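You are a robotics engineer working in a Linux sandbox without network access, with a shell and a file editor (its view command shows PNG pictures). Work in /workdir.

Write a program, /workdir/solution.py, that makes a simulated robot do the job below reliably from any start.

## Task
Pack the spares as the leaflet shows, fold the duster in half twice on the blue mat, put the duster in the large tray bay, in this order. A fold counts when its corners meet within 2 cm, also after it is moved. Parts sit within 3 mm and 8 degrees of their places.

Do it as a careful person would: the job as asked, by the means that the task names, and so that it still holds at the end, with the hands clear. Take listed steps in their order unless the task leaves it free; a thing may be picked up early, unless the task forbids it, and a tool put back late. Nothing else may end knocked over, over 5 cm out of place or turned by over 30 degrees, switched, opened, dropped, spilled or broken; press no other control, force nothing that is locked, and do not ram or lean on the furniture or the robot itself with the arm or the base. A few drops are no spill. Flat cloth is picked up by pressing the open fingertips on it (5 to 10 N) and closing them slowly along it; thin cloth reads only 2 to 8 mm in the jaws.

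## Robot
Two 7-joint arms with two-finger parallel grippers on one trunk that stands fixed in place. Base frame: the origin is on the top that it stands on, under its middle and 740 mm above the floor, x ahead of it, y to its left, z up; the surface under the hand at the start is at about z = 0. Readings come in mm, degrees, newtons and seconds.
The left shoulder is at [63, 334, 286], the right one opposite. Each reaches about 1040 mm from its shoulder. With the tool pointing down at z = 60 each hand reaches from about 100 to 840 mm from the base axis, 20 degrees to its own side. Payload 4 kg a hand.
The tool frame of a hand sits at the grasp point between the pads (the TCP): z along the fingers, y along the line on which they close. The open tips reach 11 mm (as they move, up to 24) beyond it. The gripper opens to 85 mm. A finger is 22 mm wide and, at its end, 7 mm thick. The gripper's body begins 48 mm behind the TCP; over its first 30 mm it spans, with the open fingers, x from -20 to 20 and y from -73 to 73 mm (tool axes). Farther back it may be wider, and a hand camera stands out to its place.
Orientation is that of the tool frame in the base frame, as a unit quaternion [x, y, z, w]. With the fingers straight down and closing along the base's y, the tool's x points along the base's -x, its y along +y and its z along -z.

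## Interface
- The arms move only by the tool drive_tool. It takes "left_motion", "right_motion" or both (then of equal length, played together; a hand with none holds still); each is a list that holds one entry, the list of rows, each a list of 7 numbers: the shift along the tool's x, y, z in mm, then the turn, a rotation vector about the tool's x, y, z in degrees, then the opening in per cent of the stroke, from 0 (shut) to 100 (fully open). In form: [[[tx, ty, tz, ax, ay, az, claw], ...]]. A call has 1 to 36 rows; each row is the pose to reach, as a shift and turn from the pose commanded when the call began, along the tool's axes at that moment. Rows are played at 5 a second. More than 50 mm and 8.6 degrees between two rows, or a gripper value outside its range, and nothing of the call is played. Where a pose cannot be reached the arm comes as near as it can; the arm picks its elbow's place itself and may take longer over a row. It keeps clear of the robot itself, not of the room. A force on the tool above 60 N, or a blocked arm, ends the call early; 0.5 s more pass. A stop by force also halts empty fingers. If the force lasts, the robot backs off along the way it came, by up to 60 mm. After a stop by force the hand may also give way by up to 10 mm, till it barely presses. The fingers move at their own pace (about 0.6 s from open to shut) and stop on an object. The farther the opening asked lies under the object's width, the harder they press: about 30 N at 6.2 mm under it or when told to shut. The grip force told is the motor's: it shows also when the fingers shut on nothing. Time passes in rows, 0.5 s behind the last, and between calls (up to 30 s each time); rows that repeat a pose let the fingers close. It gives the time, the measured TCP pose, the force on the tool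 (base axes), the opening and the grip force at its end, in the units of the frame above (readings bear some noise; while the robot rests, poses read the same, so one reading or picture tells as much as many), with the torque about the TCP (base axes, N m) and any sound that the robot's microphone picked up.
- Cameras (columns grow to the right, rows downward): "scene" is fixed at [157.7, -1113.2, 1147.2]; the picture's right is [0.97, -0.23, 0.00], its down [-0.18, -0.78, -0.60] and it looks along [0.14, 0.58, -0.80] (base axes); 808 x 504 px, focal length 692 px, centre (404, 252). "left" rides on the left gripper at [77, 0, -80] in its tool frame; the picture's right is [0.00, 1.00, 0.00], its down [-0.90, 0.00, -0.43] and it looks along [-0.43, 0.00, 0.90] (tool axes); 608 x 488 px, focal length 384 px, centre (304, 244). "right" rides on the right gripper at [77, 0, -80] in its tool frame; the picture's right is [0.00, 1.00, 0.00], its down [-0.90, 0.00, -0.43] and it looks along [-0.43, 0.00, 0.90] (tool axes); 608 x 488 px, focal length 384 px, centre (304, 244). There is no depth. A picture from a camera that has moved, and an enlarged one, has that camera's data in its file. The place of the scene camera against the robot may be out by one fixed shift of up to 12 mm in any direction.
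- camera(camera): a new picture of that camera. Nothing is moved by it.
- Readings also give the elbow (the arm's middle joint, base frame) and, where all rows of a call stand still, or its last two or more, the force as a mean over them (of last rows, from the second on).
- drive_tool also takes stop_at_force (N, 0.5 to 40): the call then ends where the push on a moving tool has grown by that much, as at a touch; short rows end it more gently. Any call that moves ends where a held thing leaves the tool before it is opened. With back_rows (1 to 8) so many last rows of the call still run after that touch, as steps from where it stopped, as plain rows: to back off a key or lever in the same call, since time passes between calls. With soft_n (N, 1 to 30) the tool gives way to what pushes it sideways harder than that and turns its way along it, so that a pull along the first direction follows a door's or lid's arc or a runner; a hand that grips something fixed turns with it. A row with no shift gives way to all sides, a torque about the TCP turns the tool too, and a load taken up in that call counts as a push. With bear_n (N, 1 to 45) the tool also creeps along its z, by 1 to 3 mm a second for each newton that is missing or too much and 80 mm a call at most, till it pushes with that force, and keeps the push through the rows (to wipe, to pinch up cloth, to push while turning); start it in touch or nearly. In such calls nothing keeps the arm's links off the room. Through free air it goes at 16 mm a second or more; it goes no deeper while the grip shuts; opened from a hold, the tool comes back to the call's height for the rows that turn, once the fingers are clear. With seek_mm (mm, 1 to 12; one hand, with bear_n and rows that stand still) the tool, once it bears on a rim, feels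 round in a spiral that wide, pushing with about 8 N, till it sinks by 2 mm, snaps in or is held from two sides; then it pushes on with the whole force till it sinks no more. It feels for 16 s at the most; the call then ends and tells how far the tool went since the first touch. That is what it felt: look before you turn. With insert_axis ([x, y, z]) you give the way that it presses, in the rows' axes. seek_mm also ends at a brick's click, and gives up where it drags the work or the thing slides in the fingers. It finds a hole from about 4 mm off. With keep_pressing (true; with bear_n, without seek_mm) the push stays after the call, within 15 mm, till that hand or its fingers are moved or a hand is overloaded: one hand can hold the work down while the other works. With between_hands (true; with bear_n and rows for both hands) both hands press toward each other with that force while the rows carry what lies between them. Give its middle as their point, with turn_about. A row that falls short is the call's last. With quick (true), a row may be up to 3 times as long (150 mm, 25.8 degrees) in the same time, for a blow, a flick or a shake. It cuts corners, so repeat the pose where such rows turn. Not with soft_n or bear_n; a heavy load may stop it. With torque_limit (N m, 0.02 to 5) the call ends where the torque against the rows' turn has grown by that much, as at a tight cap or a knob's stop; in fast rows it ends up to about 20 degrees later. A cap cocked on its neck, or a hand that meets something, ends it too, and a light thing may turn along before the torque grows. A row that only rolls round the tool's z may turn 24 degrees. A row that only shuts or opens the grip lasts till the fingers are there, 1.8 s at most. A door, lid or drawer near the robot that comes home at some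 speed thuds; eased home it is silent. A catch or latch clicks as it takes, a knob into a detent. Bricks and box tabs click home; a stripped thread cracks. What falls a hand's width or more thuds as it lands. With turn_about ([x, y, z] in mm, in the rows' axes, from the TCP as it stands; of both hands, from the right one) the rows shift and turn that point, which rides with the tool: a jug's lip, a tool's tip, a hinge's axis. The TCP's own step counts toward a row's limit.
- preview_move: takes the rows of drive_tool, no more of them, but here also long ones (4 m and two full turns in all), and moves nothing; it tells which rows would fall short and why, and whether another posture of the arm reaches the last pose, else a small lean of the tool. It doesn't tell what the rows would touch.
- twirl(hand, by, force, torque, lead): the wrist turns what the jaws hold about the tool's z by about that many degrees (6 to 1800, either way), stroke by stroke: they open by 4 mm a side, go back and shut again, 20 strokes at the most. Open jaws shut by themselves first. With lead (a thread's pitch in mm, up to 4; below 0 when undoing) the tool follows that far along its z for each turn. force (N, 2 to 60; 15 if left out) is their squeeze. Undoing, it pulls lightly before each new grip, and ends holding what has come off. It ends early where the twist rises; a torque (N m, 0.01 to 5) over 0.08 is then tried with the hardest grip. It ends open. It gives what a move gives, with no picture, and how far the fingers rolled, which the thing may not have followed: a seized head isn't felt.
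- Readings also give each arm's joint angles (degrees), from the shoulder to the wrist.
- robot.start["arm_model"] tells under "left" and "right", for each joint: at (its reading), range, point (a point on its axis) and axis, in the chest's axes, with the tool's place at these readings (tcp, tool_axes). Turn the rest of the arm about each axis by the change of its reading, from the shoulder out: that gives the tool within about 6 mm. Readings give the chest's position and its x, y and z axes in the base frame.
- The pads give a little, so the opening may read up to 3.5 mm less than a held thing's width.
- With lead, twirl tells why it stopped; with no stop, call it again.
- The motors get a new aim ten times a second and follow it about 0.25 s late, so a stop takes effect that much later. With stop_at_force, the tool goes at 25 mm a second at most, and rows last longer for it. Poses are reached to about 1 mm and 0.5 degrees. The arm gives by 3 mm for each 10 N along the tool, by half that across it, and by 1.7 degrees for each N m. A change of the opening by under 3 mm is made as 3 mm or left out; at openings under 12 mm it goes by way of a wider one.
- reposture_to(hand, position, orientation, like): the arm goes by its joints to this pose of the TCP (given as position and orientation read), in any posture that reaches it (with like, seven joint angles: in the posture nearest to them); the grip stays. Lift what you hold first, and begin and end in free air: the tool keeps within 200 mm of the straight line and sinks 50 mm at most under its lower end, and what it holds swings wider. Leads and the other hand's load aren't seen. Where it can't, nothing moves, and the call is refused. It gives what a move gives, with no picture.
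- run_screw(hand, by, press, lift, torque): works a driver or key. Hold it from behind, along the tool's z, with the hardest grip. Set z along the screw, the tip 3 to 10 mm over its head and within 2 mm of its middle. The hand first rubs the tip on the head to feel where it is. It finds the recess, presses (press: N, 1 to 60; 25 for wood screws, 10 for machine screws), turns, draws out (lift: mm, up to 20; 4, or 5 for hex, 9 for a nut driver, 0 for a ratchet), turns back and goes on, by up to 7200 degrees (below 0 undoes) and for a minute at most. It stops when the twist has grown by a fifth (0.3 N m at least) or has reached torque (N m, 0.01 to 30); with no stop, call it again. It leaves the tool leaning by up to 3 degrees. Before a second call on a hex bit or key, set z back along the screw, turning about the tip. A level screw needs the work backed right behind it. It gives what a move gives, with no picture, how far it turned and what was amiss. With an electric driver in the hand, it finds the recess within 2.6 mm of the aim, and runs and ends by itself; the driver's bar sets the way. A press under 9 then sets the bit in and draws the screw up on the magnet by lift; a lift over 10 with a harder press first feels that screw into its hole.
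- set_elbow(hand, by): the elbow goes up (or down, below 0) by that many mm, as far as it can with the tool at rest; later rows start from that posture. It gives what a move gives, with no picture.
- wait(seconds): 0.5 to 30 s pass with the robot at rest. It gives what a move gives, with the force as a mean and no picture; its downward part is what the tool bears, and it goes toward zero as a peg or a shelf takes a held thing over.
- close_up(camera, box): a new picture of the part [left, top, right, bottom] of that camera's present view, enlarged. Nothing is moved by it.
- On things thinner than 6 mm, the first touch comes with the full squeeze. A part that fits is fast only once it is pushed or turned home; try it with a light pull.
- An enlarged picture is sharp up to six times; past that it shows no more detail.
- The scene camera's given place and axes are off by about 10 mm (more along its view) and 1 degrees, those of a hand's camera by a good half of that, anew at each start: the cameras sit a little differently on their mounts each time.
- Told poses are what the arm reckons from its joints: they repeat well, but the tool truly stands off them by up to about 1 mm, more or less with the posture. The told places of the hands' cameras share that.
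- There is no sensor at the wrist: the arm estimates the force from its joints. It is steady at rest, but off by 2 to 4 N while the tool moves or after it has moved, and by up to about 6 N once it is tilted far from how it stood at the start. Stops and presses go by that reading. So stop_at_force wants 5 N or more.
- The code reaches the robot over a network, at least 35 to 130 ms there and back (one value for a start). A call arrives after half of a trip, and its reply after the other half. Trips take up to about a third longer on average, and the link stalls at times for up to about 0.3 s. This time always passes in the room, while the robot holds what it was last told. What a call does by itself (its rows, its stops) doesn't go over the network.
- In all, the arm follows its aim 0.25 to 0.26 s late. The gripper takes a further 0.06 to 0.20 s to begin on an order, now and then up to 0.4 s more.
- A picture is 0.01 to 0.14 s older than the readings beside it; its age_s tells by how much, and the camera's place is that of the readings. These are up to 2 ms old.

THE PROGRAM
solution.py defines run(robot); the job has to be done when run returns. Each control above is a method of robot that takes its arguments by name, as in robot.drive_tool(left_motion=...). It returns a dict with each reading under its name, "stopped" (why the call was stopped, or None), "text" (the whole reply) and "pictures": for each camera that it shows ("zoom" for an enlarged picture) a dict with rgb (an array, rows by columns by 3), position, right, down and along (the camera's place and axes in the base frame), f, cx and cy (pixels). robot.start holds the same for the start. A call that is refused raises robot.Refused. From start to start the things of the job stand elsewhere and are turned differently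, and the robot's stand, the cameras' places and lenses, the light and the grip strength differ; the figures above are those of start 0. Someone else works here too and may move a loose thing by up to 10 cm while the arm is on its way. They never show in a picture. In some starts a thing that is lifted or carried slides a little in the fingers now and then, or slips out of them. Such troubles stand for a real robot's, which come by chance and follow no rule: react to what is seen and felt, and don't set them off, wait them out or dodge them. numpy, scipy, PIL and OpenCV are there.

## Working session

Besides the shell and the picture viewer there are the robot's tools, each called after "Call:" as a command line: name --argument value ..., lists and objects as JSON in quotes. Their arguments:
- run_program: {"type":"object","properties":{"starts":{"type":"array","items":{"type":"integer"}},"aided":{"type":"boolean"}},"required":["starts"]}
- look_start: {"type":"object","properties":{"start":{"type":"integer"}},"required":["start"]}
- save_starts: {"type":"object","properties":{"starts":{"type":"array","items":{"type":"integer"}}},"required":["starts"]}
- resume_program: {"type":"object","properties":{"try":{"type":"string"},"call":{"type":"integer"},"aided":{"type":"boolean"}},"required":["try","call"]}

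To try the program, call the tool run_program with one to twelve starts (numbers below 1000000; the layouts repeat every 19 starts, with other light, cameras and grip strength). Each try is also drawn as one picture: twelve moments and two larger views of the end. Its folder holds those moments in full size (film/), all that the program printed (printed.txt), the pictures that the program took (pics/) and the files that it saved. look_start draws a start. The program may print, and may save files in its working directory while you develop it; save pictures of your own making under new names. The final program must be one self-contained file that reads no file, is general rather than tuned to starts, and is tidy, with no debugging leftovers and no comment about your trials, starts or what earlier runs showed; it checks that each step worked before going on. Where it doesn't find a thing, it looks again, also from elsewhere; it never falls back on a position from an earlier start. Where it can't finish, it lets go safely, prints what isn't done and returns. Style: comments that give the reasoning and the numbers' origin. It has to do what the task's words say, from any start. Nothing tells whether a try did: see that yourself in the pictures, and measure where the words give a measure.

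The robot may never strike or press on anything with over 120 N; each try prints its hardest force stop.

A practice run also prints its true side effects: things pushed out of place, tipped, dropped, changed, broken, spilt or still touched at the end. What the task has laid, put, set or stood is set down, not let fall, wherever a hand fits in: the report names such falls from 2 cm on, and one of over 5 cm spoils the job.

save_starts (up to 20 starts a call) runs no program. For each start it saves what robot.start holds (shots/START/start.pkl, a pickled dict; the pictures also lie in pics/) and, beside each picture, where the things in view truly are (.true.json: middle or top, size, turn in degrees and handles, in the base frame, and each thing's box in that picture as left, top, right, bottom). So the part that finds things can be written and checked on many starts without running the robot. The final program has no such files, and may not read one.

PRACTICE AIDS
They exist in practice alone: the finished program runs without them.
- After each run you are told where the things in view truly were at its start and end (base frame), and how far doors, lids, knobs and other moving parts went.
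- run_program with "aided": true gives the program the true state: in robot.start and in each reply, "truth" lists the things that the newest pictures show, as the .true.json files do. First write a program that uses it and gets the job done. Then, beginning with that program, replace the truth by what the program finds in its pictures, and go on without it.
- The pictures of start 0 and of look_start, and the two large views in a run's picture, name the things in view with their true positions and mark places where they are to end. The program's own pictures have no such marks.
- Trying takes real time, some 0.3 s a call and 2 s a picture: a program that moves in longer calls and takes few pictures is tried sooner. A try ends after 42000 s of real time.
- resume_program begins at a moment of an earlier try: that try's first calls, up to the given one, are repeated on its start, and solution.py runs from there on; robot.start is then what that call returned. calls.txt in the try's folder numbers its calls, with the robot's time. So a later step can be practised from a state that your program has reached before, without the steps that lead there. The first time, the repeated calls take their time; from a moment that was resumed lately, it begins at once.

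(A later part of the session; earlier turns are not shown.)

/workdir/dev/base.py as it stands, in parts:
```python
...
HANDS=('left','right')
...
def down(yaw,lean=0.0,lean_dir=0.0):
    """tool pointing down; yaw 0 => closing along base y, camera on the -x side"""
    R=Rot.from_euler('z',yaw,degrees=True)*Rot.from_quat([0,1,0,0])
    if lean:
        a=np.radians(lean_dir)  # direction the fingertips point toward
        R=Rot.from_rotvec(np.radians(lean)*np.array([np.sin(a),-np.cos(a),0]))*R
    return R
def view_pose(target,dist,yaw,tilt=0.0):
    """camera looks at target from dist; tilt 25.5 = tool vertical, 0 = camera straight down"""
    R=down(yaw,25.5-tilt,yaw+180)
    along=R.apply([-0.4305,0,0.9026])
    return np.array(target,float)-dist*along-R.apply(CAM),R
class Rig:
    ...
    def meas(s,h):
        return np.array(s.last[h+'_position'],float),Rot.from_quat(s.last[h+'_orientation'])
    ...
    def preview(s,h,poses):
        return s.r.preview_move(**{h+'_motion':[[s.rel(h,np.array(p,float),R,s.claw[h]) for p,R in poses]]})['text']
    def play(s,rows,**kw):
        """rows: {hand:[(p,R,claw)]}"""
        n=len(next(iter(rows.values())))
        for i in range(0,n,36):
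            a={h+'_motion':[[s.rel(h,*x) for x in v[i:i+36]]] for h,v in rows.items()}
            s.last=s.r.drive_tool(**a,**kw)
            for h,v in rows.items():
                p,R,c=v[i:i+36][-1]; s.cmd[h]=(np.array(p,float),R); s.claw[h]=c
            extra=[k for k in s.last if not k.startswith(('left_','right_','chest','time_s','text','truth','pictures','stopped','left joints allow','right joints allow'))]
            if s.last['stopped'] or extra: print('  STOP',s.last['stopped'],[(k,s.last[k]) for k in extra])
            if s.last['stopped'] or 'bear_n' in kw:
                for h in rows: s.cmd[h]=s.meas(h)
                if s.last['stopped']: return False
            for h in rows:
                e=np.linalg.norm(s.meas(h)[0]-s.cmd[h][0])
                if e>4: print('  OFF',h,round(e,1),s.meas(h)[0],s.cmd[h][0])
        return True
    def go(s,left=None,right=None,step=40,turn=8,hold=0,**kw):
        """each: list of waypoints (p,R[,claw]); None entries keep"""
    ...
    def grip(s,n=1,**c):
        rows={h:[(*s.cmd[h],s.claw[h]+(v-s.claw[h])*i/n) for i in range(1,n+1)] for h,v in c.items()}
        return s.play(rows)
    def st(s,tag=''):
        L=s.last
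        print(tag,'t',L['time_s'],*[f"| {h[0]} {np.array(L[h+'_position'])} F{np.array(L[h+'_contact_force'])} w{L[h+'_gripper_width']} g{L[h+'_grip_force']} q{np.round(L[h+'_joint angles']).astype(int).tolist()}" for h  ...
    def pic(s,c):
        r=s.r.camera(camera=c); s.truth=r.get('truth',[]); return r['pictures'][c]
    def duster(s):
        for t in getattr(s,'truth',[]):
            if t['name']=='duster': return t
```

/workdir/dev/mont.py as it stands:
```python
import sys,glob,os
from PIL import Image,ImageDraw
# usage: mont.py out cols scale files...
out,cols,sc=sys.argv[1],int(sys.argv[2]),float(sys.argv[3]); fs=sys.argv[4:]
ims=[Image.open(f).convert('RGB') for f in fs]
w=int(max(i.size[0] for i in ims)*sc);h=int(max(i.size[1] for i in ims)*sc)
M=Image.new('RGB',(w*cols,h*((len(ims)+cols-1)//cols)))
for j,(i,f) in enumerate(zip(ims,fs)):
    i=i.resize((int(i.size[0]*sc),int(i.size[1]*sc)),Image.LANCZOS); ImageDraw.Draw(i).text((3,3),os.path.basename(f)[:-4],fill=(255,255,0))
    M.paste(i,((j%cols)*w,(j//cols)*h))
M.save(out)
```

Call:
run_program --starts '[13]' --aided true

```text
start 13: the program ran to its end; ended at 33 s after 18 calls; force stops 0; side effects: none; picture: runs/005_start13/film.png
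truly, at the start (base frame, mm): spares tray middle [354.0, -403.0, 12.0], turned -45.0 degrees; red wire nozzle middle [559.0, -437.0, 23.0], turned -19.0 degrees; yellow wire nozzle middle [373.0, -596.0, 23.0], turned -33.0 degrees; green wire nozzle middle [507.0, -633.0, 23.0], turned -28.0 degrees; spare sensor middle [578.0, -351.0, 23.0], turned -45.0 degrees; oil dropper middle [514.0, -552.0, 37.0], turned -20.0 degrees; grease pot middle [398.0, -645.0, 16.0], turned -48.0 degrees; test wire spool middle [493.0, -475.0, 17.0], turned -36.0 degrees; fuse pack middle [449.0, -601.0, 16.0], turned -58.0 degrees; duster middle [148.0, -157.0, 23.0], its own corners [[51.0, -182.0, 16.0], [137.0, -205.0, 5.0], [158.0, -205.0, 18.0], [185.0, -83.0, 4.0]], 24% lying open; blue mat top [124.0, -166.0, 3.0], turned -45.0 degrees; large tray bay top [309.0, -448.0, 4.0], turned -45.0 degrees; leaflet middle [603.0, -146.0, 133.0], turned -39.0 degrees
truly, at the end (base frame, mm): spares tray middle [354.0, -403.0, 12.0], turned -45.0 degrees; red wire nozzle middle [559.0, -437.0, 23.0], turned -19.0 degrees; yellow wire nozzle middle [373.0, -596.0, 23.0], turned -33.0 degrees; green wire nozzle middle [507.0, -633.0, 23.0], turned -28.0 degrees; spare sensor middle [578.0, -351.0, 23.0], turned -45.0 degrees; oil dropper middle [514.0, -552.0, 37.0], turned -20.0 degrees; grease pot middle [398.0, -645.0, 16.0], turned -48.0 degrees; test wire spool middle [493.0, -475.0, 17.0], turned -36.0 degrees; fuse pack middle [449.0, -601.0, 16.0], turned -58.0 degrees; duster middle [193.0, -94.0, 18.0], its own corners [[332.0, -33.0, 4.0], [235.0, -142.0, 6.0], [179.0, -184.0, 4.0], [224.0, -148.0, 21.0]], 32% lying open; blue mat top [124.0, -166.0, 3.0], turned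 -45.0 degrees; large tray bay top [309.0, -448.0, 4.0], turned -45.0 degrees
6.8 | l [ 221.9 -118.2   35.3] F[ 0.8 -0.4  1.1] w51.1 g0.0 q[85, 44, 23, 100, -25, 40, -4] | r [ 389.5 -489.   302.6] F[ 0.  -0.1  0.1] w85.2 g0.1 q[12, 10, 46, 99, -8, 74, -145]
 t 9.3 | l [ 221.7 -118.3   35.1] F[ 0.6 -0.6  1.2] w2.4 g21.0 q[84, 44, 23, 100, -25, 40, -3] | r [ 389.5 -489.   302.6] F[0. 0. 0.] w85.2 g0.0 q[12, 10, 46, 99, -8, 74, -145]
 t 11.4 | l [ 221.6 -118.5  200.2] F[0.1 0.  0. ] w2.4 g20.4 q[89, 30, 29, 90, -16, 64, -11] | r [ 389.5 -489.   302.5] F[0. 0. 0.] w85.2 g0.0 q[12, 10, 46, 99, -8, 74, -145]
{'name': 'duster', 'centre': [176.0, -132.0, 71.0], 'corners': [[256.0, -205.0, 115.0], [303.0, -138.0, 80.0], [61.0, -70.0, 4.0], [79.0, -180.0, 12.0]], 'top_z': 204.0, 'own_corners': [[61.0, -70.0, 4.0], [124.0, -206.0, 4.0], [256.0, -205.0, 115.0], [303.0, -138.0, 80.0]], 'lies_open': 0.23}
 t 15.0 | l [ 249.9 -118.1  400.3] F[ 0.   0.5 -0.7] w2.4 g21.2 q[84, 26, 31, 59, -13, 99, -12] | r [ 389.5 -489.   302.5] F[0.  0.1 0.1] w85.2 g0.0 q[12, 10, 46, 99, -8, 74, -145]
{'name': 'duster', 'centre': [246.0, -116.0, 250.0], 'corners': [[332.0, -164.0, 286.0], [256.0, -54.0, 128.0], [164.0, -102.0, 147.0], [275.0, -203.0, 312.0]], 'top_z': 404.0, 'own_corners': [[274.0, -90.0, 97.0], [189.0, -142.0, 125.0], [275.0, -203.0, 312.0], [332.0, -164.0, 286.0]], 'lies_open': 0.14}
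{'name': 'duster', 'centre': [246.0, -118.0, 251.0], 'corners': [[327.0, -160.0, 312.0], [342.0, -98.0, 286.0], [201.0, -68.0, 129.0], [182.0, -167.0, 146.0]], 'top_z': 404.0, 'own_corners': [[239.0, -76.0, 97.0], [229.0, -176.0, 124.0], [327.0, -160.0, 312.0], [342.0, -98.0, 286.0]], 'lies_open': 0.14}
{'name': 'duster', 'centre': [248.0, -121.0, 251.0], 'corners': [[335.0, -93.0, 313.0], [303.0, -40.0, 286.0], [179.0, -122.0, 129.0], [226.0, -200.0, 149.0]], 'top_z': 404.0, 'own_corners': [[209.0, -97.0, 97.0], [277.0, -173.0, 124.0], [335.0, -93.0, 313.0], [303.0, -40.0, 286.0]], 'lies_open': 0.15}
{'name': 'duster', 'centre': [190.0, -95.0, 20.0], 'corners': [[330.0, -31.0, 5.0], [320.0, -24.0, 1.0], [80.0, -101.0, 7.0], [181.0, -184.0, 4.0]], 'top_z': 67.0, 'own_corners': [[330.0, -31.0, 5.0], [235.0, -142.0, 6.0], [181.0, -184.0, 4.0], [216.0, -151.0, 26.0]], 'lies_open': 0.3}
{'name': 'duster', 'centre': [193.0, -94.0, 18.0], 'corners': [[332.0, -33.0, 4.0], [322.0, -25.0, 1.0], [82.0, -104.0, 11.0], [179.0, -184.0, 4.0]], 'top_z': 54.0, 'own_corners': [[332.0, -33.0, 4.0], [235.0, -142.0, 6.0], [179.0, -184.0, 4.0], [224.0, -148.0, 21.0]], 'lies_open': 0.32}
```

```bash
cd /workdir; python3 dev/mont.py tmp/a.png 3 0.7 $(ls runs/005_start13/pics/*.png | tail -n +4)
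```

```text
(no output)
```

View /workdir/tmp/a.png

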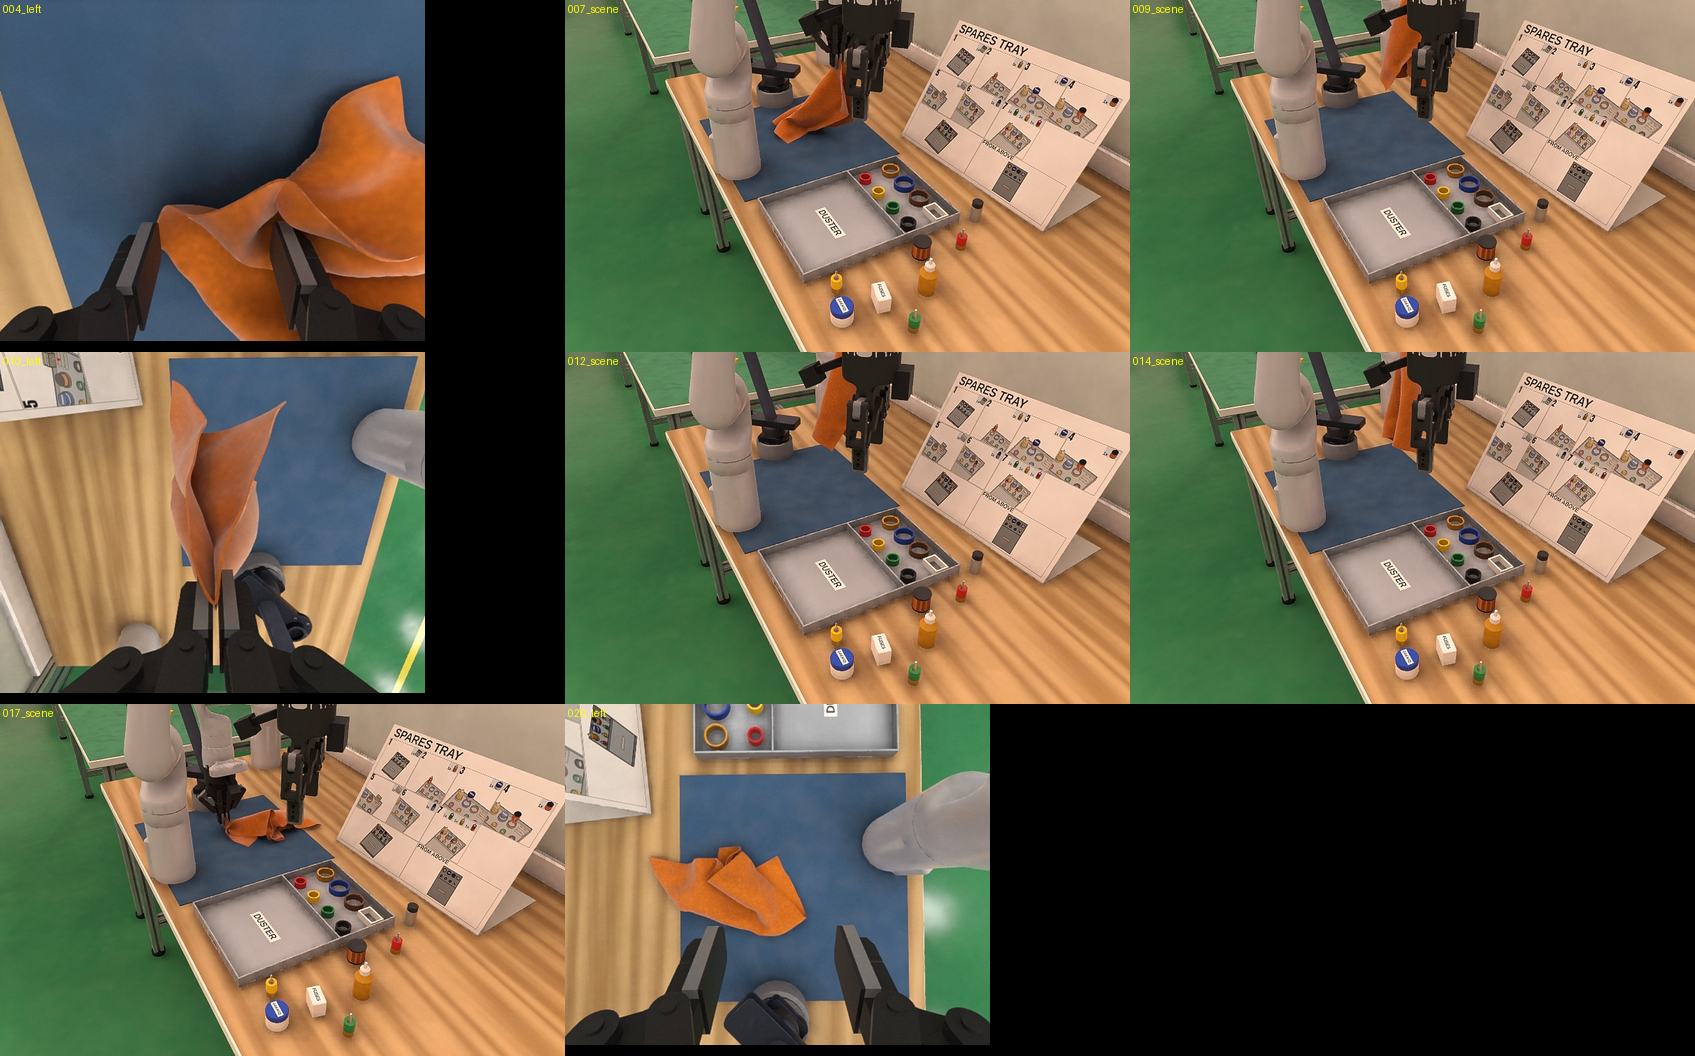

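```bash
cd /workdir
cat >> dev/base.py <<'EOF'
U=np.array([.7071,-.7071,0]);V=np.array([.7071,.7071,0])
class Mat:
    def __init__(s,c): s.c=np.array([c[0],c[1],0.])
    def __call__(s,u,v,z=0): return s.c+u*U+v*V+np.array([0,0,z])
    def inv(s,p): d=np.array(p,float)-s.c; return np.array([d@U,d@V,d[2]]) if d.ndim==1 else np.c_[d@U,d@V,d[:,2]]
def pinch(g,h,p,R,w=45,f=7,n=8,z0=34):
    g.go(**{h:[((p[0],p[1],90),R,w/.85),((p[0],p[1],z0),R)]})
    g.go(**{h:((p[0],p[1],z0-22),R)},step=3,stop_at_force=5); g.st('touch')
    p0=g.cmd[h][0]; c=g.claw[h]
    g.play({h:[(p0,R,c)]*2+[(p0,R,c*(1-i/n)) for i in range(1,n+1)]+[(p0,R,0)]*2},bear_n=f); g.st('pinched')
    g.cmd[h]=(g.cmd[h][0],R)
EOF
cat > solution.py <<'EOF'
import sys; sys.path.insert(0,'/workdir/dev')
from base import *
def run(robot):
    g=Rig(robot); M=Mat((124,-166))
    R=down(135)
    def cs(tag):
        d=g.duster(); print(tag,M.inv(d['own_corners']).round().astype(int).tolist(),d['lies_open']); return np.array(d['own_corners'])
    g.go(left=[((300,-60,330),None),((222,-118,150),R,60)],right=[((450,-450,330),down(60)),((450,-450,330),R)])
    g.go(left=((222,-118,35),R),step=20)
    g.grip(n=3,left=0)
    g.go(left=[((222,-118,250),R),(M(150,130,400),R)],step=25,hold=5)
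    g.go(left=[(M(-220,130,40),R)],step=20); g.st()
    g.go(right=view_pose(M(40,130),400,135,15)); g.st(); g.pic('right'); C=cs('tail')
    c=C[np.argmax(C@U)]
    p=c-U*22
    pinch(g,'right',p,R); g.pic('right'); cs('pinched')
    d=np.linalg.norm((g.cmd['right'][0]-g.cmd['left'][0])[:2]); print('d',d)
    def pair(v,z,d,ur=150): return dict(left=(M(ur-d,v,z),R),right=(M(ur,v,z),R))
    ur=M.inv(g.cmd['right'][0])[0]
    g.go(**pair(130,100,d,ur),step=25); g.pic('right'); g.st()
    g.go(**pair(130,310,d),step=25); g.pic('scene'); cs('hang'); g.st()
    g.go(**pair(-20,310,d),step=25,hold=3); g.st()
    g.go(**pair(200,40,d),step=20); g.st()
    g.grip(n=3,left=50)
    g.go(left=[(M(150-d,200,150),R),view_pose(M(-40,70),450,135,0)]); g.st(); g.pic('left'); cs('laid'); g.pic('scene')
EOF
```

```text
(no output)
```

Call:
run_program --starts '[13]' --aided true

```text
start 13: the program ran to its end; ended at 52 s after 21 calls; force stops 0; side effects: sp duster is still touched; picture: runs/006_start13/film.png
truly, at the start (base frame, mm): spares tray middle [354.0, -403.0, 12.0], turned -45.0 degrees; red wire nozzle middle [559.0, -437.0, 23.0], turned -19.0 degrees; yellow wire nozzle middle [373.0, -596.0, 23.0], turned -33.0 degrees; green wire nozzle middle [507.0, -633.0, 23.0], turned -28.0 degrees; spare sensor middle [578.0, -351.0, 23.0], turned -45.0 degrees; oil dropper middle [514.0, -552.0, 37.0], turned -20.0 degrees; grease pot middle [398.0, -645.0, 16.0], turned -48.0 degrees; test wire spool middle [493.0, -475.0, 17.0], turned -36.0 degrees; fuse pack middle [449.0, -601.0, 16.0], turned -58.0 degrees; duster middle [148.0, -157.0, 23.0], its own corners [[51.0, -182.0, 16.0], [137.0, -205.0, 5.0], [158.0, -205.0, 18.0],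 [185.0, -83.0, 4.0]], 24% lying open; blue mat top [124.0, -166.0, 3.0], turned -45.0 degrees; large tray bay top [309.0, -448.0, 4.0], turned -45.0 degrees; leaflet middle [603.0, -146.0, 133.0], turned -39.0 degrees
truly, at the end (base frame, mm): spares tray middle [354.0, -403.0, 12.0], turned -45.0 degrees; red wire nozzle middle [559.0, -437.0, 23.0], turned -19.0 degrees; yellow wire nozzle middle [373.0, -596.0, 23.0], turned -33.0 degrees; green wire nozzle middle [507.0, -633.0, 23.0], turned -28.0 degrees; spare sensor middle [578.0, -351.0, 23.0], turned -45.0 degrees; oil dropper middle [514.0, -552.0, 37.0], turned -20.0 degrees; grease pot middle [398.0, -645.0, 16.0], turned -48.0 degrees; test wire spool middle [493.0, -475.0, 17.0], turned -36.0 degrees; fuse pack middle [449.0, -601.0, 16.0], turned -58.0 degrees; duster middle [235.0, -57.0, 13.0], its own corners [[385.0, -143.0, 32.0], [165.0, -180.0, 4.0], [148.0, -48.0, 12.0], [195.0, -83.0, 15.0]], 41% lying open; blue mat top [124.0, -166.0, 3.0], turned -45.0 degrees; large tray bay top [309.0, -448.0, 4.0], turned -45.0 degrees; leaflet middle [603.0, -146.0, 133.0], turned -39.0 degrees
 t 25.4 | l [60.6 81.4 40.2] F[0.  0.1 0.9] w2.4 g17.9 q[98, 28, 11, 143, -27, 11, -17] | r [ 450.1 -450.   329.5] F[2.1 0.7 1.1] w85.2 g0.1 q[-1, 14, 21, 87, -5, 80, -22]
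 t 28.1 | l [60.5 81.1 40. ] F[0.7 0.2 0.8] w2.4 g18.4 q[98, 28, 11, 143, -27, 11, -17] | r [ 273.7 -132.1  293.8] F[ 2.1  1.5 -0.8] w85.2 g0.0 q[37, 0, -17, 110, 11, 72, -103]
tail [[21, 226, 16], [-27, 72, 5], [-115, 122, 26], [-101, 159, 38]] 0.28
  STOP stopped in row 7 (right hand): the force on the tool changed by as much as was asked; the commanded pose now lies on the row's line, as far along as the tool got []
touch t 32.6 | l [60.5 81.1 40. ] F[0.8 0.  0.7] w2.4 g17.1 q[98, 28, 11, 143, -27, 11, -17] | r [282.4  -5.4  23.2] F[1.2 0.6 0.5] w45.2 g0.2 q[48, 39, -11, 116, 17, 26, -117]
pinched t 36.1 | l [60.5 81.1 40. ] F[0.6 0.  0.6] w2.4 g17.6 q[98, 28, 11, 143, -27, 11, -17] | r [282.2  -4.9  25.2] F[ 0.4 -0.1  7.8] w2.4 g20.9 q[46, 39, -12, 116, 16, 26, -115]
pinched [[15, 227, 21], [-28, 71, 6], [-114, 122, 27], [-102, 161, 40]] 0.28
d 238.06492842499918
 t 37.9 | l [ 46.1  95.7 100.2] F[ 0.5 -1.5 -0.4] w2.4 g18.0 q[115, 14, 26, 142, -14, 26, -31] | r [215.  -74.   96.9] F[ 0.8  0.9 -0.7] w2.4 g20.9 q[46, 21, -16, 130, 11, 30, -115]
hang [[170, 130, 303], [35, 132, 72], [-34, 74, 219], [-33, 76, 197]] 0.14
 t 41.0 | l [153.9 -12.  309.5] F[-0.5  0.6 -0.1] w2.4 g17.9 q[107, 8, 38, 99, -5, 75, -24] | r [ 323.1 -181.6  306.7] F[0.3 0.1 0.1] w2.4 g21.1 q[19, 0, -10, 106, 0, 73, -74]
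  OFF right 4.2 [ 216.8 -287.6  306.1] [ 215.9 -286.2  310. ]
 t 43.6 | l [  47.4 -117.9  309.4] F[ 1.2 -1.5  0. ] w2.4 g17.4 q[114, 21, 33, 83, -11, 79, -36] | r [ 216.8 -287.6  306.1] F[1.4 0.8 1. ] w2.4 g21.4 q[14, -20, 0, 122, 0, 78, -59]
  OFF right 4.3 [ 371.5 -130.6   35.7] [ 371.5 -130.6   40. ]
 t 47.9 | l [203.4  38.   40.3] F[ 0.2 -0.2  1. ] w2.4 g17.5 q[79, 32, 21, 129, -29, 23, 11] | r [ 371.5 -130.6   35.7] F[0.8 0.7 0.8] w2.4 g21.1 q[28, 35, -5, 121, 7, 25, -84]
 t 51.8 | l [120.  -63.9 345. ] F[ 1.8 -0.2  0.2] w42.4 g0.1 q[117, -1, 21, 106, 23, 60, -60] | r [ 371.4 -130.8   36.1] F[0.7 1.  0.9] w2.4 g20.1 q[28, 35, -5, 121, 7, 25, -84]
laid [[168, 201, 32], [39, 19, 4], [-66, 100, 12], [-8, 109, 15]] 0.41
```

```bash
cd /workdir; python3 dev/mont.py tmp/a.png 3 0.7 $(ls runs/006_start13/pics/*.png | tail -n +4); cat runs/006_start13/calls.txt
```

```text
1 5.6 s drive_tool
2 7.5 s drive_tool
3 14.5 s drive_tool
4 19.6 s drive_tool
5 25.4 s drive_tool
6 28.1 s drive_tool
7 28.2 s camera
8 30.7 s drive_tool
9 32.6 s drive_tool
10 36.1 s drive_tool
11 36.2 s camera
12 37.9 s drive_tool
13 38.0 s camera
14 41.0 s drive_tool
15 41.2 s camera
16 43.6 s drive_tool
17 47.9 s drive_tool
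18 49.3 s drive_tool
19 51.8 s drive_tool
20 51.9 s camera
21 52.1 s camera
```

View /workdir/tmp/a.png

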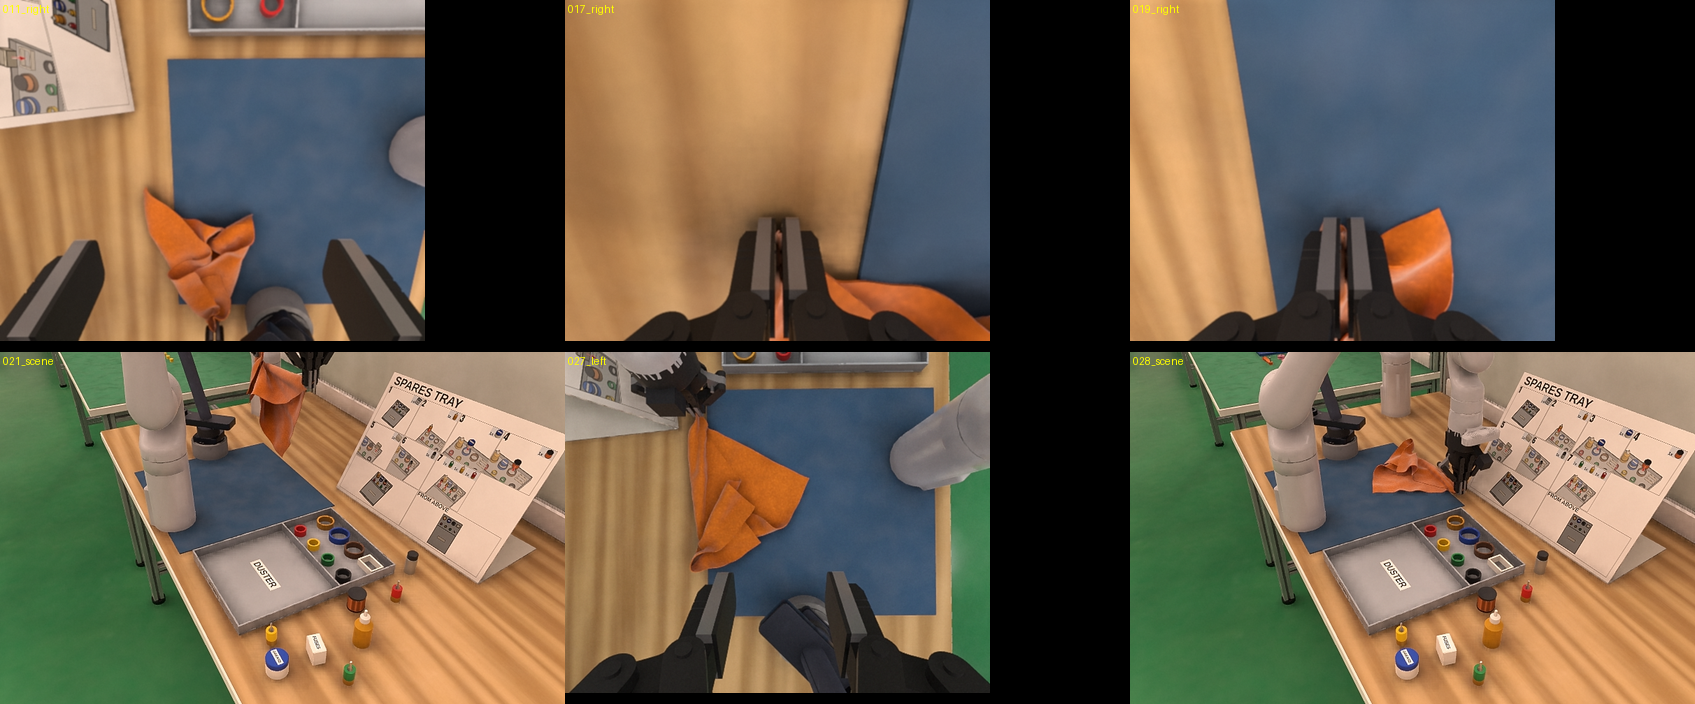

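```bash
cd /workdir; python3 - <<'EOF'
s=open('dev/base.py').read()
s=s.replace("""                if e>4: print('  OFF',h,round(e,1),s.meas(h)[0],s.cmd[h][0])
""","""                if e>6: print('  OFF',h,round(e,1),s.meas(h)[0],s.cmd[h][0])
                if e>1.5 and np.linalg.norm(s.last[h+'_contact_force'])<4: s.cmd[h]=(s.meas(h)[0],s.cmd[h][1])
""")
s=s.replace("""if s.last['stopped'] or extra: print""","""if (s.last['stopped'] and 'as was asked' not in s.last['stopped']) or extra: print""")
s=s.replace("""    def st(s,tag=''):
        L=s.last
        print(tag,'t',L['time_s'],*[f"| {h[0]} {np.array(L[h+'_position'])} F{np.array(L[h+'_contact_force'])} w{L[h+'_gripper_width']} g{L[h+'_grip_force']} q{np.round(L[h+'_joint angles']).astype(int).tolist()}" for h in HANDS])
""","""    def st(s,tag='',hs=HANDS,q=False):
        L=s.last
        print(tag,*[f"| {h[0]} {s.M.inv(L[h+'_position']).round().astype(int).tolist()} F{np.array(L[h+'_contact_force']).round(1).tolist()} w{L[h+'_gripper_width']}"+(f" q{np.round(L[h+'_joint angles']).astype(int).tolist()}" if q else '') for h in hs])
    def cs(s,tag):
        d=s.duster()
        if d is None: print(tag,'no duster'); return
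        print(tag,s.M.inv(d['own_corners']).round().astype(int).tolist(),d['lies_open'],'top',d['top_z']); return np.array(d['own_corners'])
""")
s=s.replace("g.st('touch')","g.st('touch',[h])").replace("g.st('pinched')","g.st('pinched',[h])")
open('dev/base.py','w').write(s)
EOF
cat > solution.py <<'EOF'
import sys; sys.path.insert(0,'/workdir/dev')
from base import *
def run(robot):
    g=Rig(robot); M=g.M=Mat((124,-166))
    R=down(135)
    g.pic('left'); C=g.cs('start')
    c1,c2=C[0],C[1]
    e=(c1-c2); e[2]=0; e/=np.linalg.norm(e); n=np.array([-e[1],e[0],0])
    yaw=np.degrees(np.arctan2(e[1],e[0]))+180
    print(yaw)
    pinch(g,'left',c2+e*16+n*14,down(yaw)); g.pic('left'); g.cs('pinched')
    d=np.linalg.norm((g.cmd['right'][0]-g.cmd['left'][0])[:2]); print('d',d)
    def pair(v,z,d,ur=140): return dict(left=(M(ur-d,v,z),R),right=(M(ur,v,z),R))
    g.go(left=(g.cmd['left'][0]+[0,0,80],None),right=(g.cmd['right'][0]+[0,0,70],None),step=25)
    g.go(**pair(130,300,d),step=25,hold=3); g.pic('scene'); g.cs('hang'); g.st()
    for dd in (10,20,30):
        g.go(**pair(130,300,d+dd),hold=2); g.st(d+dd)
    g.pic('scene'); g.cs('hang'); g.pic('left'); g.pic('right')
    d+=15
    g.go(**pair(-70,270,d),step=25,hold=3); g.st()
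    g.go(**pair(170,36,d),step=15); g.st()
    g.grip(n=3,left=50,right=50)
    g.go(**pair(170,150,d))
    g.go(left=[view_pose(M(0,50),450,135,0)],right=[((450,-450,330),R)]); g.pic('left'); g.cs('laid'); g.pic('scene')
EOF
```

```text
(no output)
```

Call:
resume_program --try "006_start13" --call 21 --aided true

```text
start 13: the program ran to its end; ended at 87 s after 21 calls; force stops 0; side effects: none; picture: runs/007_start13/film.png
truly, at the start (base frame, mm): spares tray middle [354.0, -403.0, 12.0], turned -45.0 degrees; red wire nozzle middle [559.0, -437.0, 23.0], turned -19.0 degrees; yellow wire nozzle middle [373.0, -596.0, 23.0], turned -33.0 degrees; green wire nozzle middle [507.0, -633.0, 23.0], turned -28.0 degrees; spare sensor middle [578.0, -351.0, 23.0], turned -45.0 degrees; oil dropper middle [514.0, -552.0, 37.0], turned -20.0 degrees; grease pot middle [398.0, -645.0, 16.0], turned -48.0 degrees; test wire spool middle [493.0, -475.0, 17.0], turned -36.0 degrees; fuse pack middle [449.0, -601.0, 16.0], turned -58.0 degrees; duster middle [148.0, -157.0, 23.0], its own corners [[51.0, -182.0, 16.0], [137.0, -205.0, 5.0], [158.0, -205.0, 18.0], [185.0, -83.0, 4.0]], 24% lying open; blue mat top [124.0, -166.0, 3.0], turned -45.0 degrees; large tray bay top [309.0, -448.0, 4.0], turned -45.0 degrees; leaflet middle [603.0, -146.0, 133.0], turned -39.0 degrees
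truly, at the end (base frame, mm): spares tray middle [354.0, -403.0, 12.0], turned -45.0 degrees; red wire nozzle middle [559.0, -437.0, 23.0], turned -19.0 degrees; yellow wire nozzle middle [373.0, -596.0, 23.0], turned -33.0 degrees; green wire nozzle middle [507.0, -633.0, 23.0], turned -28.0 degrees; spare sensor middle [578.0, -351.0, 23.0], turned -45.0 degrees; oil dropper middle [514.0, -552.0, 37.0], turned -20.0 degrees; grease pot middle [398.0, -645.0, 16.0], turned -48.0 degrees; test wire spool middle [493.0, -475.0, 17.0], turned -36.0 degrees; fuse pack middle [449.0, -601.0, 16.0], turned -58.0 degrees; duster middle [193.0, -127.0, 10.0], its own corners [[368.0, -137.0, 18.0], [195.0, 23.0, 18.0], [28.0, -126.0, 4.0], [237.0, -236.0, 9.0]], 64% lying open; blue mat top [124.0, -166.0, 3.0], turned -45.0 degrees; large tray bay top [309.0, -448.0, 4.0], turned -45.0 degrees; leaflet middle [603.0, -146.0, 133.0], turned -39.0 degrees
start [[168, 201, 32], [39, 19, 4], [-66, 100, 12], [-8, 109, 15]] 0.41 top 48.0
189.54676692140384
touch | l [39, 40, 27] F[-0.4, 0.0, 0.7] w45.6
pinched | l [37, 41, 28] F[-0.1, 3.1, 7.5] w2.8
pinched [[168, 201, 32], [28, 28, 5], [-67, 95, 4], [-10, 103, 13]] 0.42 top 45.0
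d 195.175818174281
hang [[158, 131, 296], [-73, 129, 276], [-83, 127, 28], [-25, 130, 109]] 0.11 top 296.0
 | l [-56, 129, 300] F[-0.9, 0.2, 0.0] w2.4 | r [140, 131, 300] F[3.0, -1.0, -0.5] w2.4
205.175818174281 | l [-65, 130, 299] F[0.8, -0.7, 0.6] w2.4 | r [140, 130, 300] F[3.0, -0.9, -0.5] w2.4
215.175818174281 | l [-75, 129, 300] F[1.2, -1.2, 1.3] w2.4 | r [140, 130, 300] F[2.9, -0.9, -0.5] w2.4
225.175818174281 | l [-85, 129, 299] F[0.6, -0.5, 0.5] w2.4 | r [140, 131, 300] F[2.7, -0.8, -0.5] w2.4
hang [[158, 131, 296], [-103, 129, 276], [-93, 117, 30], [122, 153, 93]] 0.14 top 296.0
 | l [-71, -71, 269] F[0.4, 0.6, 0.8] w2.4 | r [140, -69, 270] F[2.8, 0.5, 0.4] w2.4
 | l [-70, 171, 35] F[-0.2, -0.6, -0.4] w2.4 | r [139, 170, 36] F[-0.2, 0.1, 0.2] w2.4
laid [[152, 193, 18], [-83, 184, 18], [-96, -40, 4], [129, 30, 9]] 0.64 top 36.0
```

```bash
cd /workdir; python3 dev/mont.py tmp/a.png 4 0.6 $(ls runs/007_start13/pics/*.png | tail -n 8)
```

```text
(no output)
```

View /workdir/tmp/a.png

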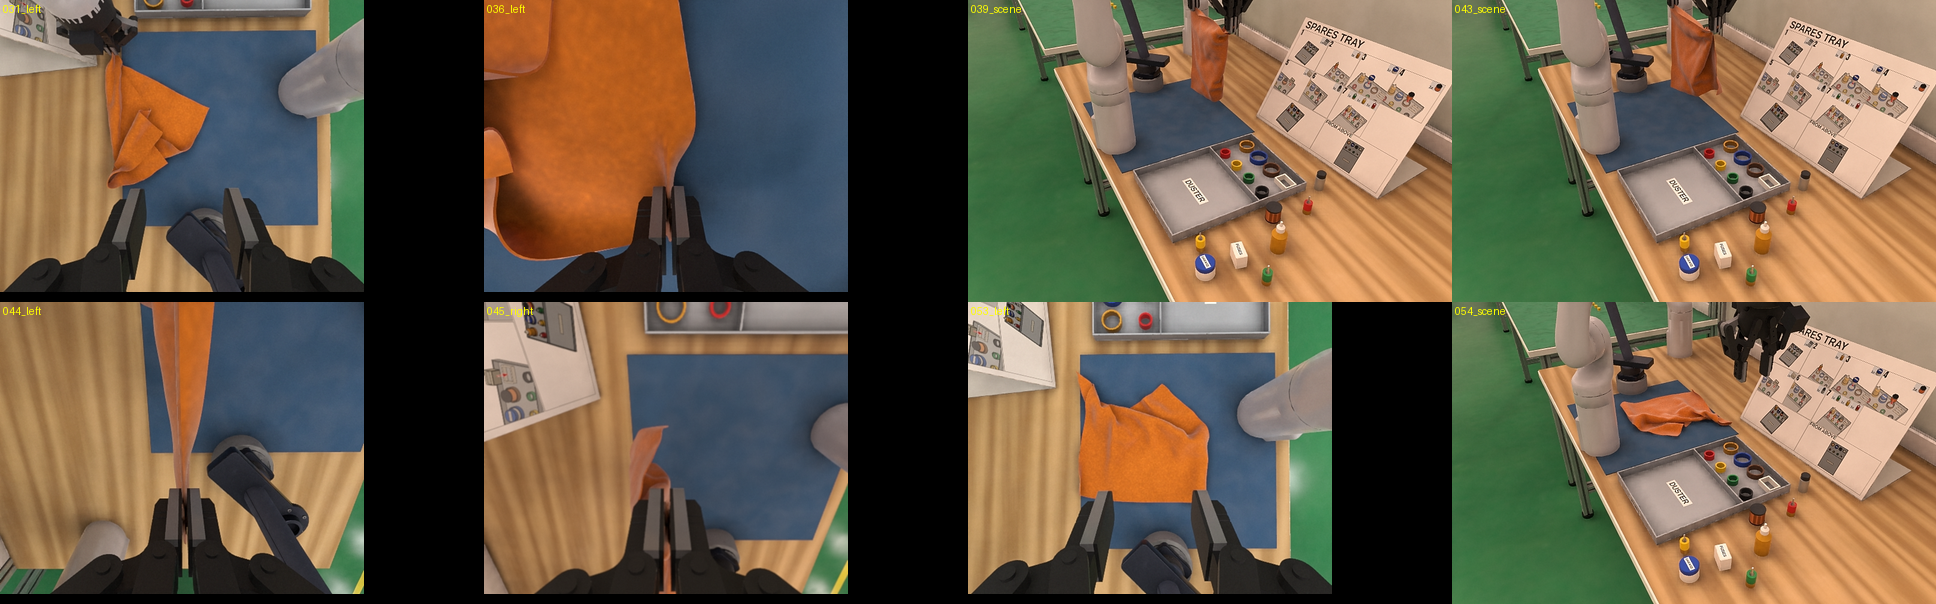

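```bash
cd /workdir; cat > solution.py <<'EOF'
import sys; sys.path.insert(0,'/workdir/dev')
from base import *
def run(robot):
    g=Rig(robot); M=g.M=Mat((124,-166))
    R=down(135)
    g.pic('left'); C=g.cs('start')
    c1,c2=C[0],C[1]
    g.go(left=(M(-70,170,150),R),right=(M(140,170,200),R))
    pinch(g,'left',c2+U*16-V*10,R,w=40); 
    pinch(g,'right',c1-U*16-V*8,R,w=40); g.pic('right'); g.cs('pinched')
    d=np.linalg.norm((g.cmd['right'][0]-g.cmd['left'][0])[:2]); print('d',d)
    def pair(v,z,d,ur=140): return dict(left=(M(ur-d,v,z),R),right=(M(ur,v,z),R))
    g.go(**pair(130,300,d),step=25,hold=3); g.pic('scene'); g.cs('hang'); g.st()
    for dd in (220,230,240,250):
        g.go(**pair(130,300,dd),hold=2); g.st(dd); g.pic('scene'); g.cs('hang')
    d=230
    g.go(**pair(130,300,d))
    g.go(**pair(-70,280,d),step=25,hold=3); g.st()
    g.go(**pair(170,36,d),step=15); g.st()
    g.grip(n=3,left=50,right=50)
    g.go(**pair(170,150,d))
    g.go(left=[view_pose(M(0,50),450,135,0)],right=[((450,-450,330),R)]); g.pic('left'); g.cs('laid')
EOF
```

```text
(no output)
```

Call:
resume_program --try "007_start13" --call 42 --aided true

```text
start 13: the program ran to its end; ended at 140 s after 26 calls; force stops 0; side effects: none; picture: runs/008_start13/film.png
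truly, at the start (base frame, mm): spares tray middle [354.0, -403.0, 12.0], turned -45.0 degrees; red wire nozzle middle [559.0, -437.0, 23.0], turned -19.0 degrees; yellow wire nozzle middle [373.0, -596.0, 23.0], turned -33.0 degrees; green wire nozzle middle [507.0, -633.0, 23.0], turned -28.0 degrees; spare sensor middle [578.0, -351.0, 23.0], turned -45.0 degrees; oil dropper middle [514.0, -552.0, 37.0], turned -20.0 degrees; grease pot middle [398.0, -645.0, 16.0], turned -48.0 degrees; test wire spool middle [493.0, -475.0, 17.0], turned -36.0 degrees; fuse pack middle [449.0, -601.0, 16.0], turned -58.0 degrees; duster middle [148.0, -157.0, 23.0], its own corners [[51.0, -182.0, 16.0], [137.0, -205.0, 5.0], [158.0, -205.0, 18.0], [185.0, -83.0, 4.0]], 24% lying open; blue mat top [124.0, -166.0, 3.0], turned -45.0 degrees; large tray bay top [309.0, -448.0, 4.0], turned -45.0 degrees; leaflet middle [603.0, -146.0, 133.0], turned -39.0 degrees
truly, at the end (base frame, mm): spares tray middle [354.0, -403.0, 12.0], turned -45.0 degrees; red wire nozzle middle [559.0, -437.0, 23.0], turned -19.0 degrees; yellow wire nozzle middle [373.0, -596.0, 23.0], turned -33.0 degrees; green wire nozzle middle [507.0, -633.0, 23.0], turned -28.0 degrees; spare sensor middle [578.0, -351.0, 23.0], turned -45.0 degrees; oil dropper middle [514.0, -552.0, 37.0], turned -20.0 degrees; grease pot middle [398.0, -645.0, 16.0], turned -48.0 degrees; test wire spool middle [493.0, -475.0, 17.0], turned -36.0 degrees; fuse pack middle [449.0, -601.0, 16.0], turned -58.0 degrees; duster middle [191.0, -95.0, 7.0], its own corners [[358.0, -144.0, 11.0], [176.0, 40.0, 21.0], [5.0, -72.0, 4.0], [195.0, -265.0, 12.0]], 71% lying open; blue mat top [124.0, -166.0, 3.0], turned -45.0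 degrees; large tray bay top [309.0, -448.0, 4.0], turned -45.0 degrees; leaflet middle [603.0, -146.0, 133.0], turned -39.0 degrees
start [[152, 193, 18], [-83, 184, 18], [-96, -40, 4], [129, 30, 9]] 0.64 top 36.0
touch | l [-66, 174, 27] F[0.4, -0.5, 1.1] w39.6
pinched | l [-65, 171, 28] F[-2.4, -3.1, 6.7] w8.0
touch | r [137, 186, 25] F[0.5, 1.5, 0.8] w39.6
pinched | r [137, 189, 27] F[3.8, 3.8, 5.5] w2.8
pinched [[145, 192, 1], [-83, 173, 20], [-114, -40, 4], [130, 28, 10]] 0.65 top 32.0
d 202.77203949262827
hang [[146, 128, 272], [-83, 132, 291], [-131, 158, 71], [129, 114, 71]] 0.16 top 294.0
 | l [-64, 131, 300] F[1.3, -0.6, 0.9] w3.2 | r [139, 127, 296] F[1.7, -2.5, -0.5] w2.8
220 | l [-79, 130, 300] F[1.3, -0.2, 0.0] w3.2 | r [140, 130, 299] F[1.5, 1.4, 1.9] w2.8
hang [[146, 131, 275], [-98, 131, 291], [-140, 139, 69], [124, 117, 72]] 0.14 top 296.0
230 | l [-89, 130, 300] F[2.3, -2.2, -0.8] w3.2 | r [139, 130, 299] F[0.5, 2.4, 1.8] w2.8
hang [[146, 131, 275], [-107, 131, 291], [-146, 131, 68], [117, 112, 63]] 0.14 top 295.0
240 | l [-97, 130, 300] F[4.2, -4.0, -0.3] w3.2 | r [138, 129, 299] F[-0.6, 3.1, 1.5] w2.8
hang [[146, 130, 276], [-116, 132, 291], [-152, 132, 68], [110, 113, 63]] 0.14 top 294.0
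250 | l [-106, 130, 301] F[6.1, -5.6, -0.1] w3.2 | r [139, 130, 300] F[-4.8, 5.8, 0.1] w2.8
hang [[148, 131, 282], [-125, 131, 292], [-159, 136, 70], [107, 121, 61]] 0.14 top 294.0
 | l [-90, -70, 281] F[1.4, 0.6, 1.1] w3.2 | r [139, -70, 279] F[0.4, -0.5, 0.5] w2.8
 | l [-89, 169, 36] F[1.7, -0.2, 0.7] w3.2 | r [139, 170, 36] F[0.1, 0.9, 0.4] w2.8
laid [[150, 181, 11], [-109, 182, 21], [-151, -18, 4], [120, -20, 12]] 0.71 top 31.0
```

```bash
cd /workdir; python3 dev/mont.py tmp/a.png 3 0.8 $(ls runs/008_start13/pics/*.png | tail -n 7 | sed -n '1p;6p;7p')
```

```text
(no output)
```

View /workdir/tmp/a.png

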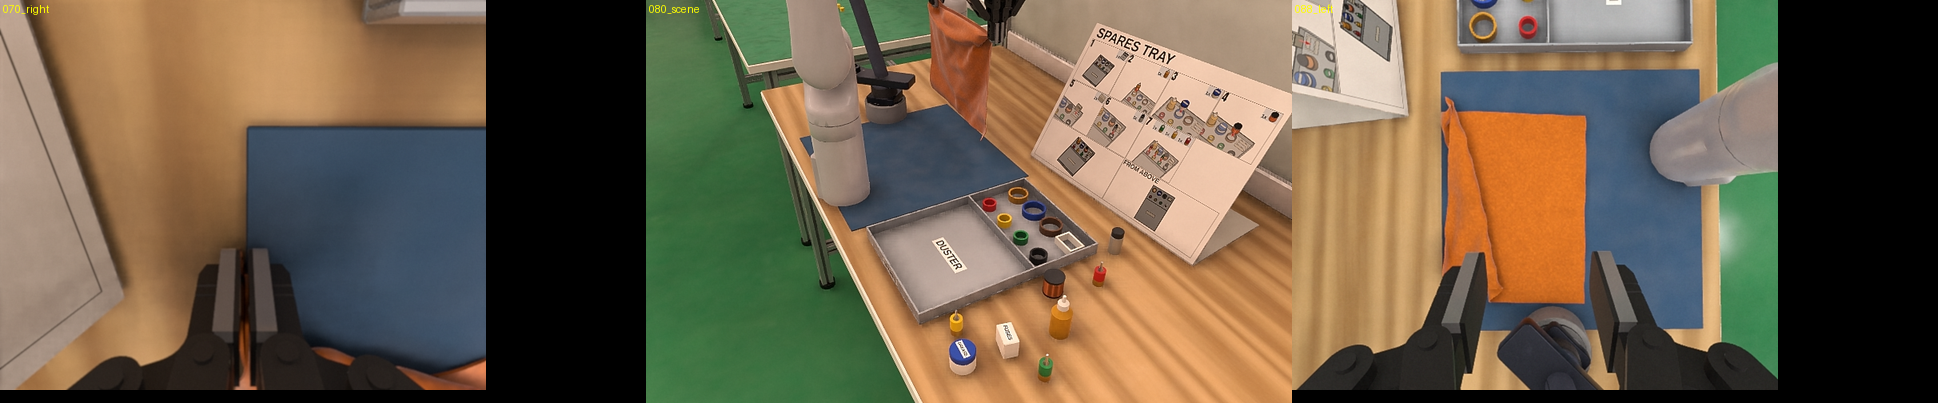

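```bash
cd /workdir; cat > solution.py <<'EOF'
import sys; sys.path.insert(0,'/workdir/dev')
from base import *
def run(robot):
    g=Rig(robot); M=g.M=Mat((124,-166))
    R=down(135); RL=down(135,35,135)
    g.pic('left'); C=g.cs('start')
    c1,c2=C[3],C[2]
    g.go(left=(M(-120,30,200),R),right=(M(140,60,200),RL))
    print(g.preview('left',[(c2+U*14+V*6+[0,0,25],R)]),g.preview('right',[(c1-U*14+V*6+[0,0,25],RL)]))
    pinch(g,'left',c2+U*14+V*6,R,w=30); g.pic('left')
    pinch(g,'right',c1-U*12+V*6,RL,w=30); g.pic('right'); g.cs('pinched')
    d=np.linalg.norm((g.cmd['right'][0]-g.cmd['left'][0])[:2]); print('d',d)
    def pair(v,z,d,ur=130,RR=R): return dict(left=(M(ur-d,v,z),R),right=(M(ur,v,z),RR))
    g.go(**pair(50,150,d,RR=down(135,15,135)),step=25)
    g.go(**pair(130,320,d),step=25,hold=3); g.pic('scene'); g.cs('hang'); g.st()
    g.go(**pair(-70,300,d),step=25,hold=3); g.st()
    g.go(**pair(185,32,d),step=15); g.st();g.pic('scene'); g.cs('down')
    g.grip(n=3,left=40,right=40);g.pic('scene'); g.cs('open')
    g.go(**pair(185,150,d))
    g.go(left=[view_pose(M(0,50),450,135,0)],right=[((450,-450,330),R)]); g.pic('left'); g.cs('laid')
EOF
```

```text
(no output)
```

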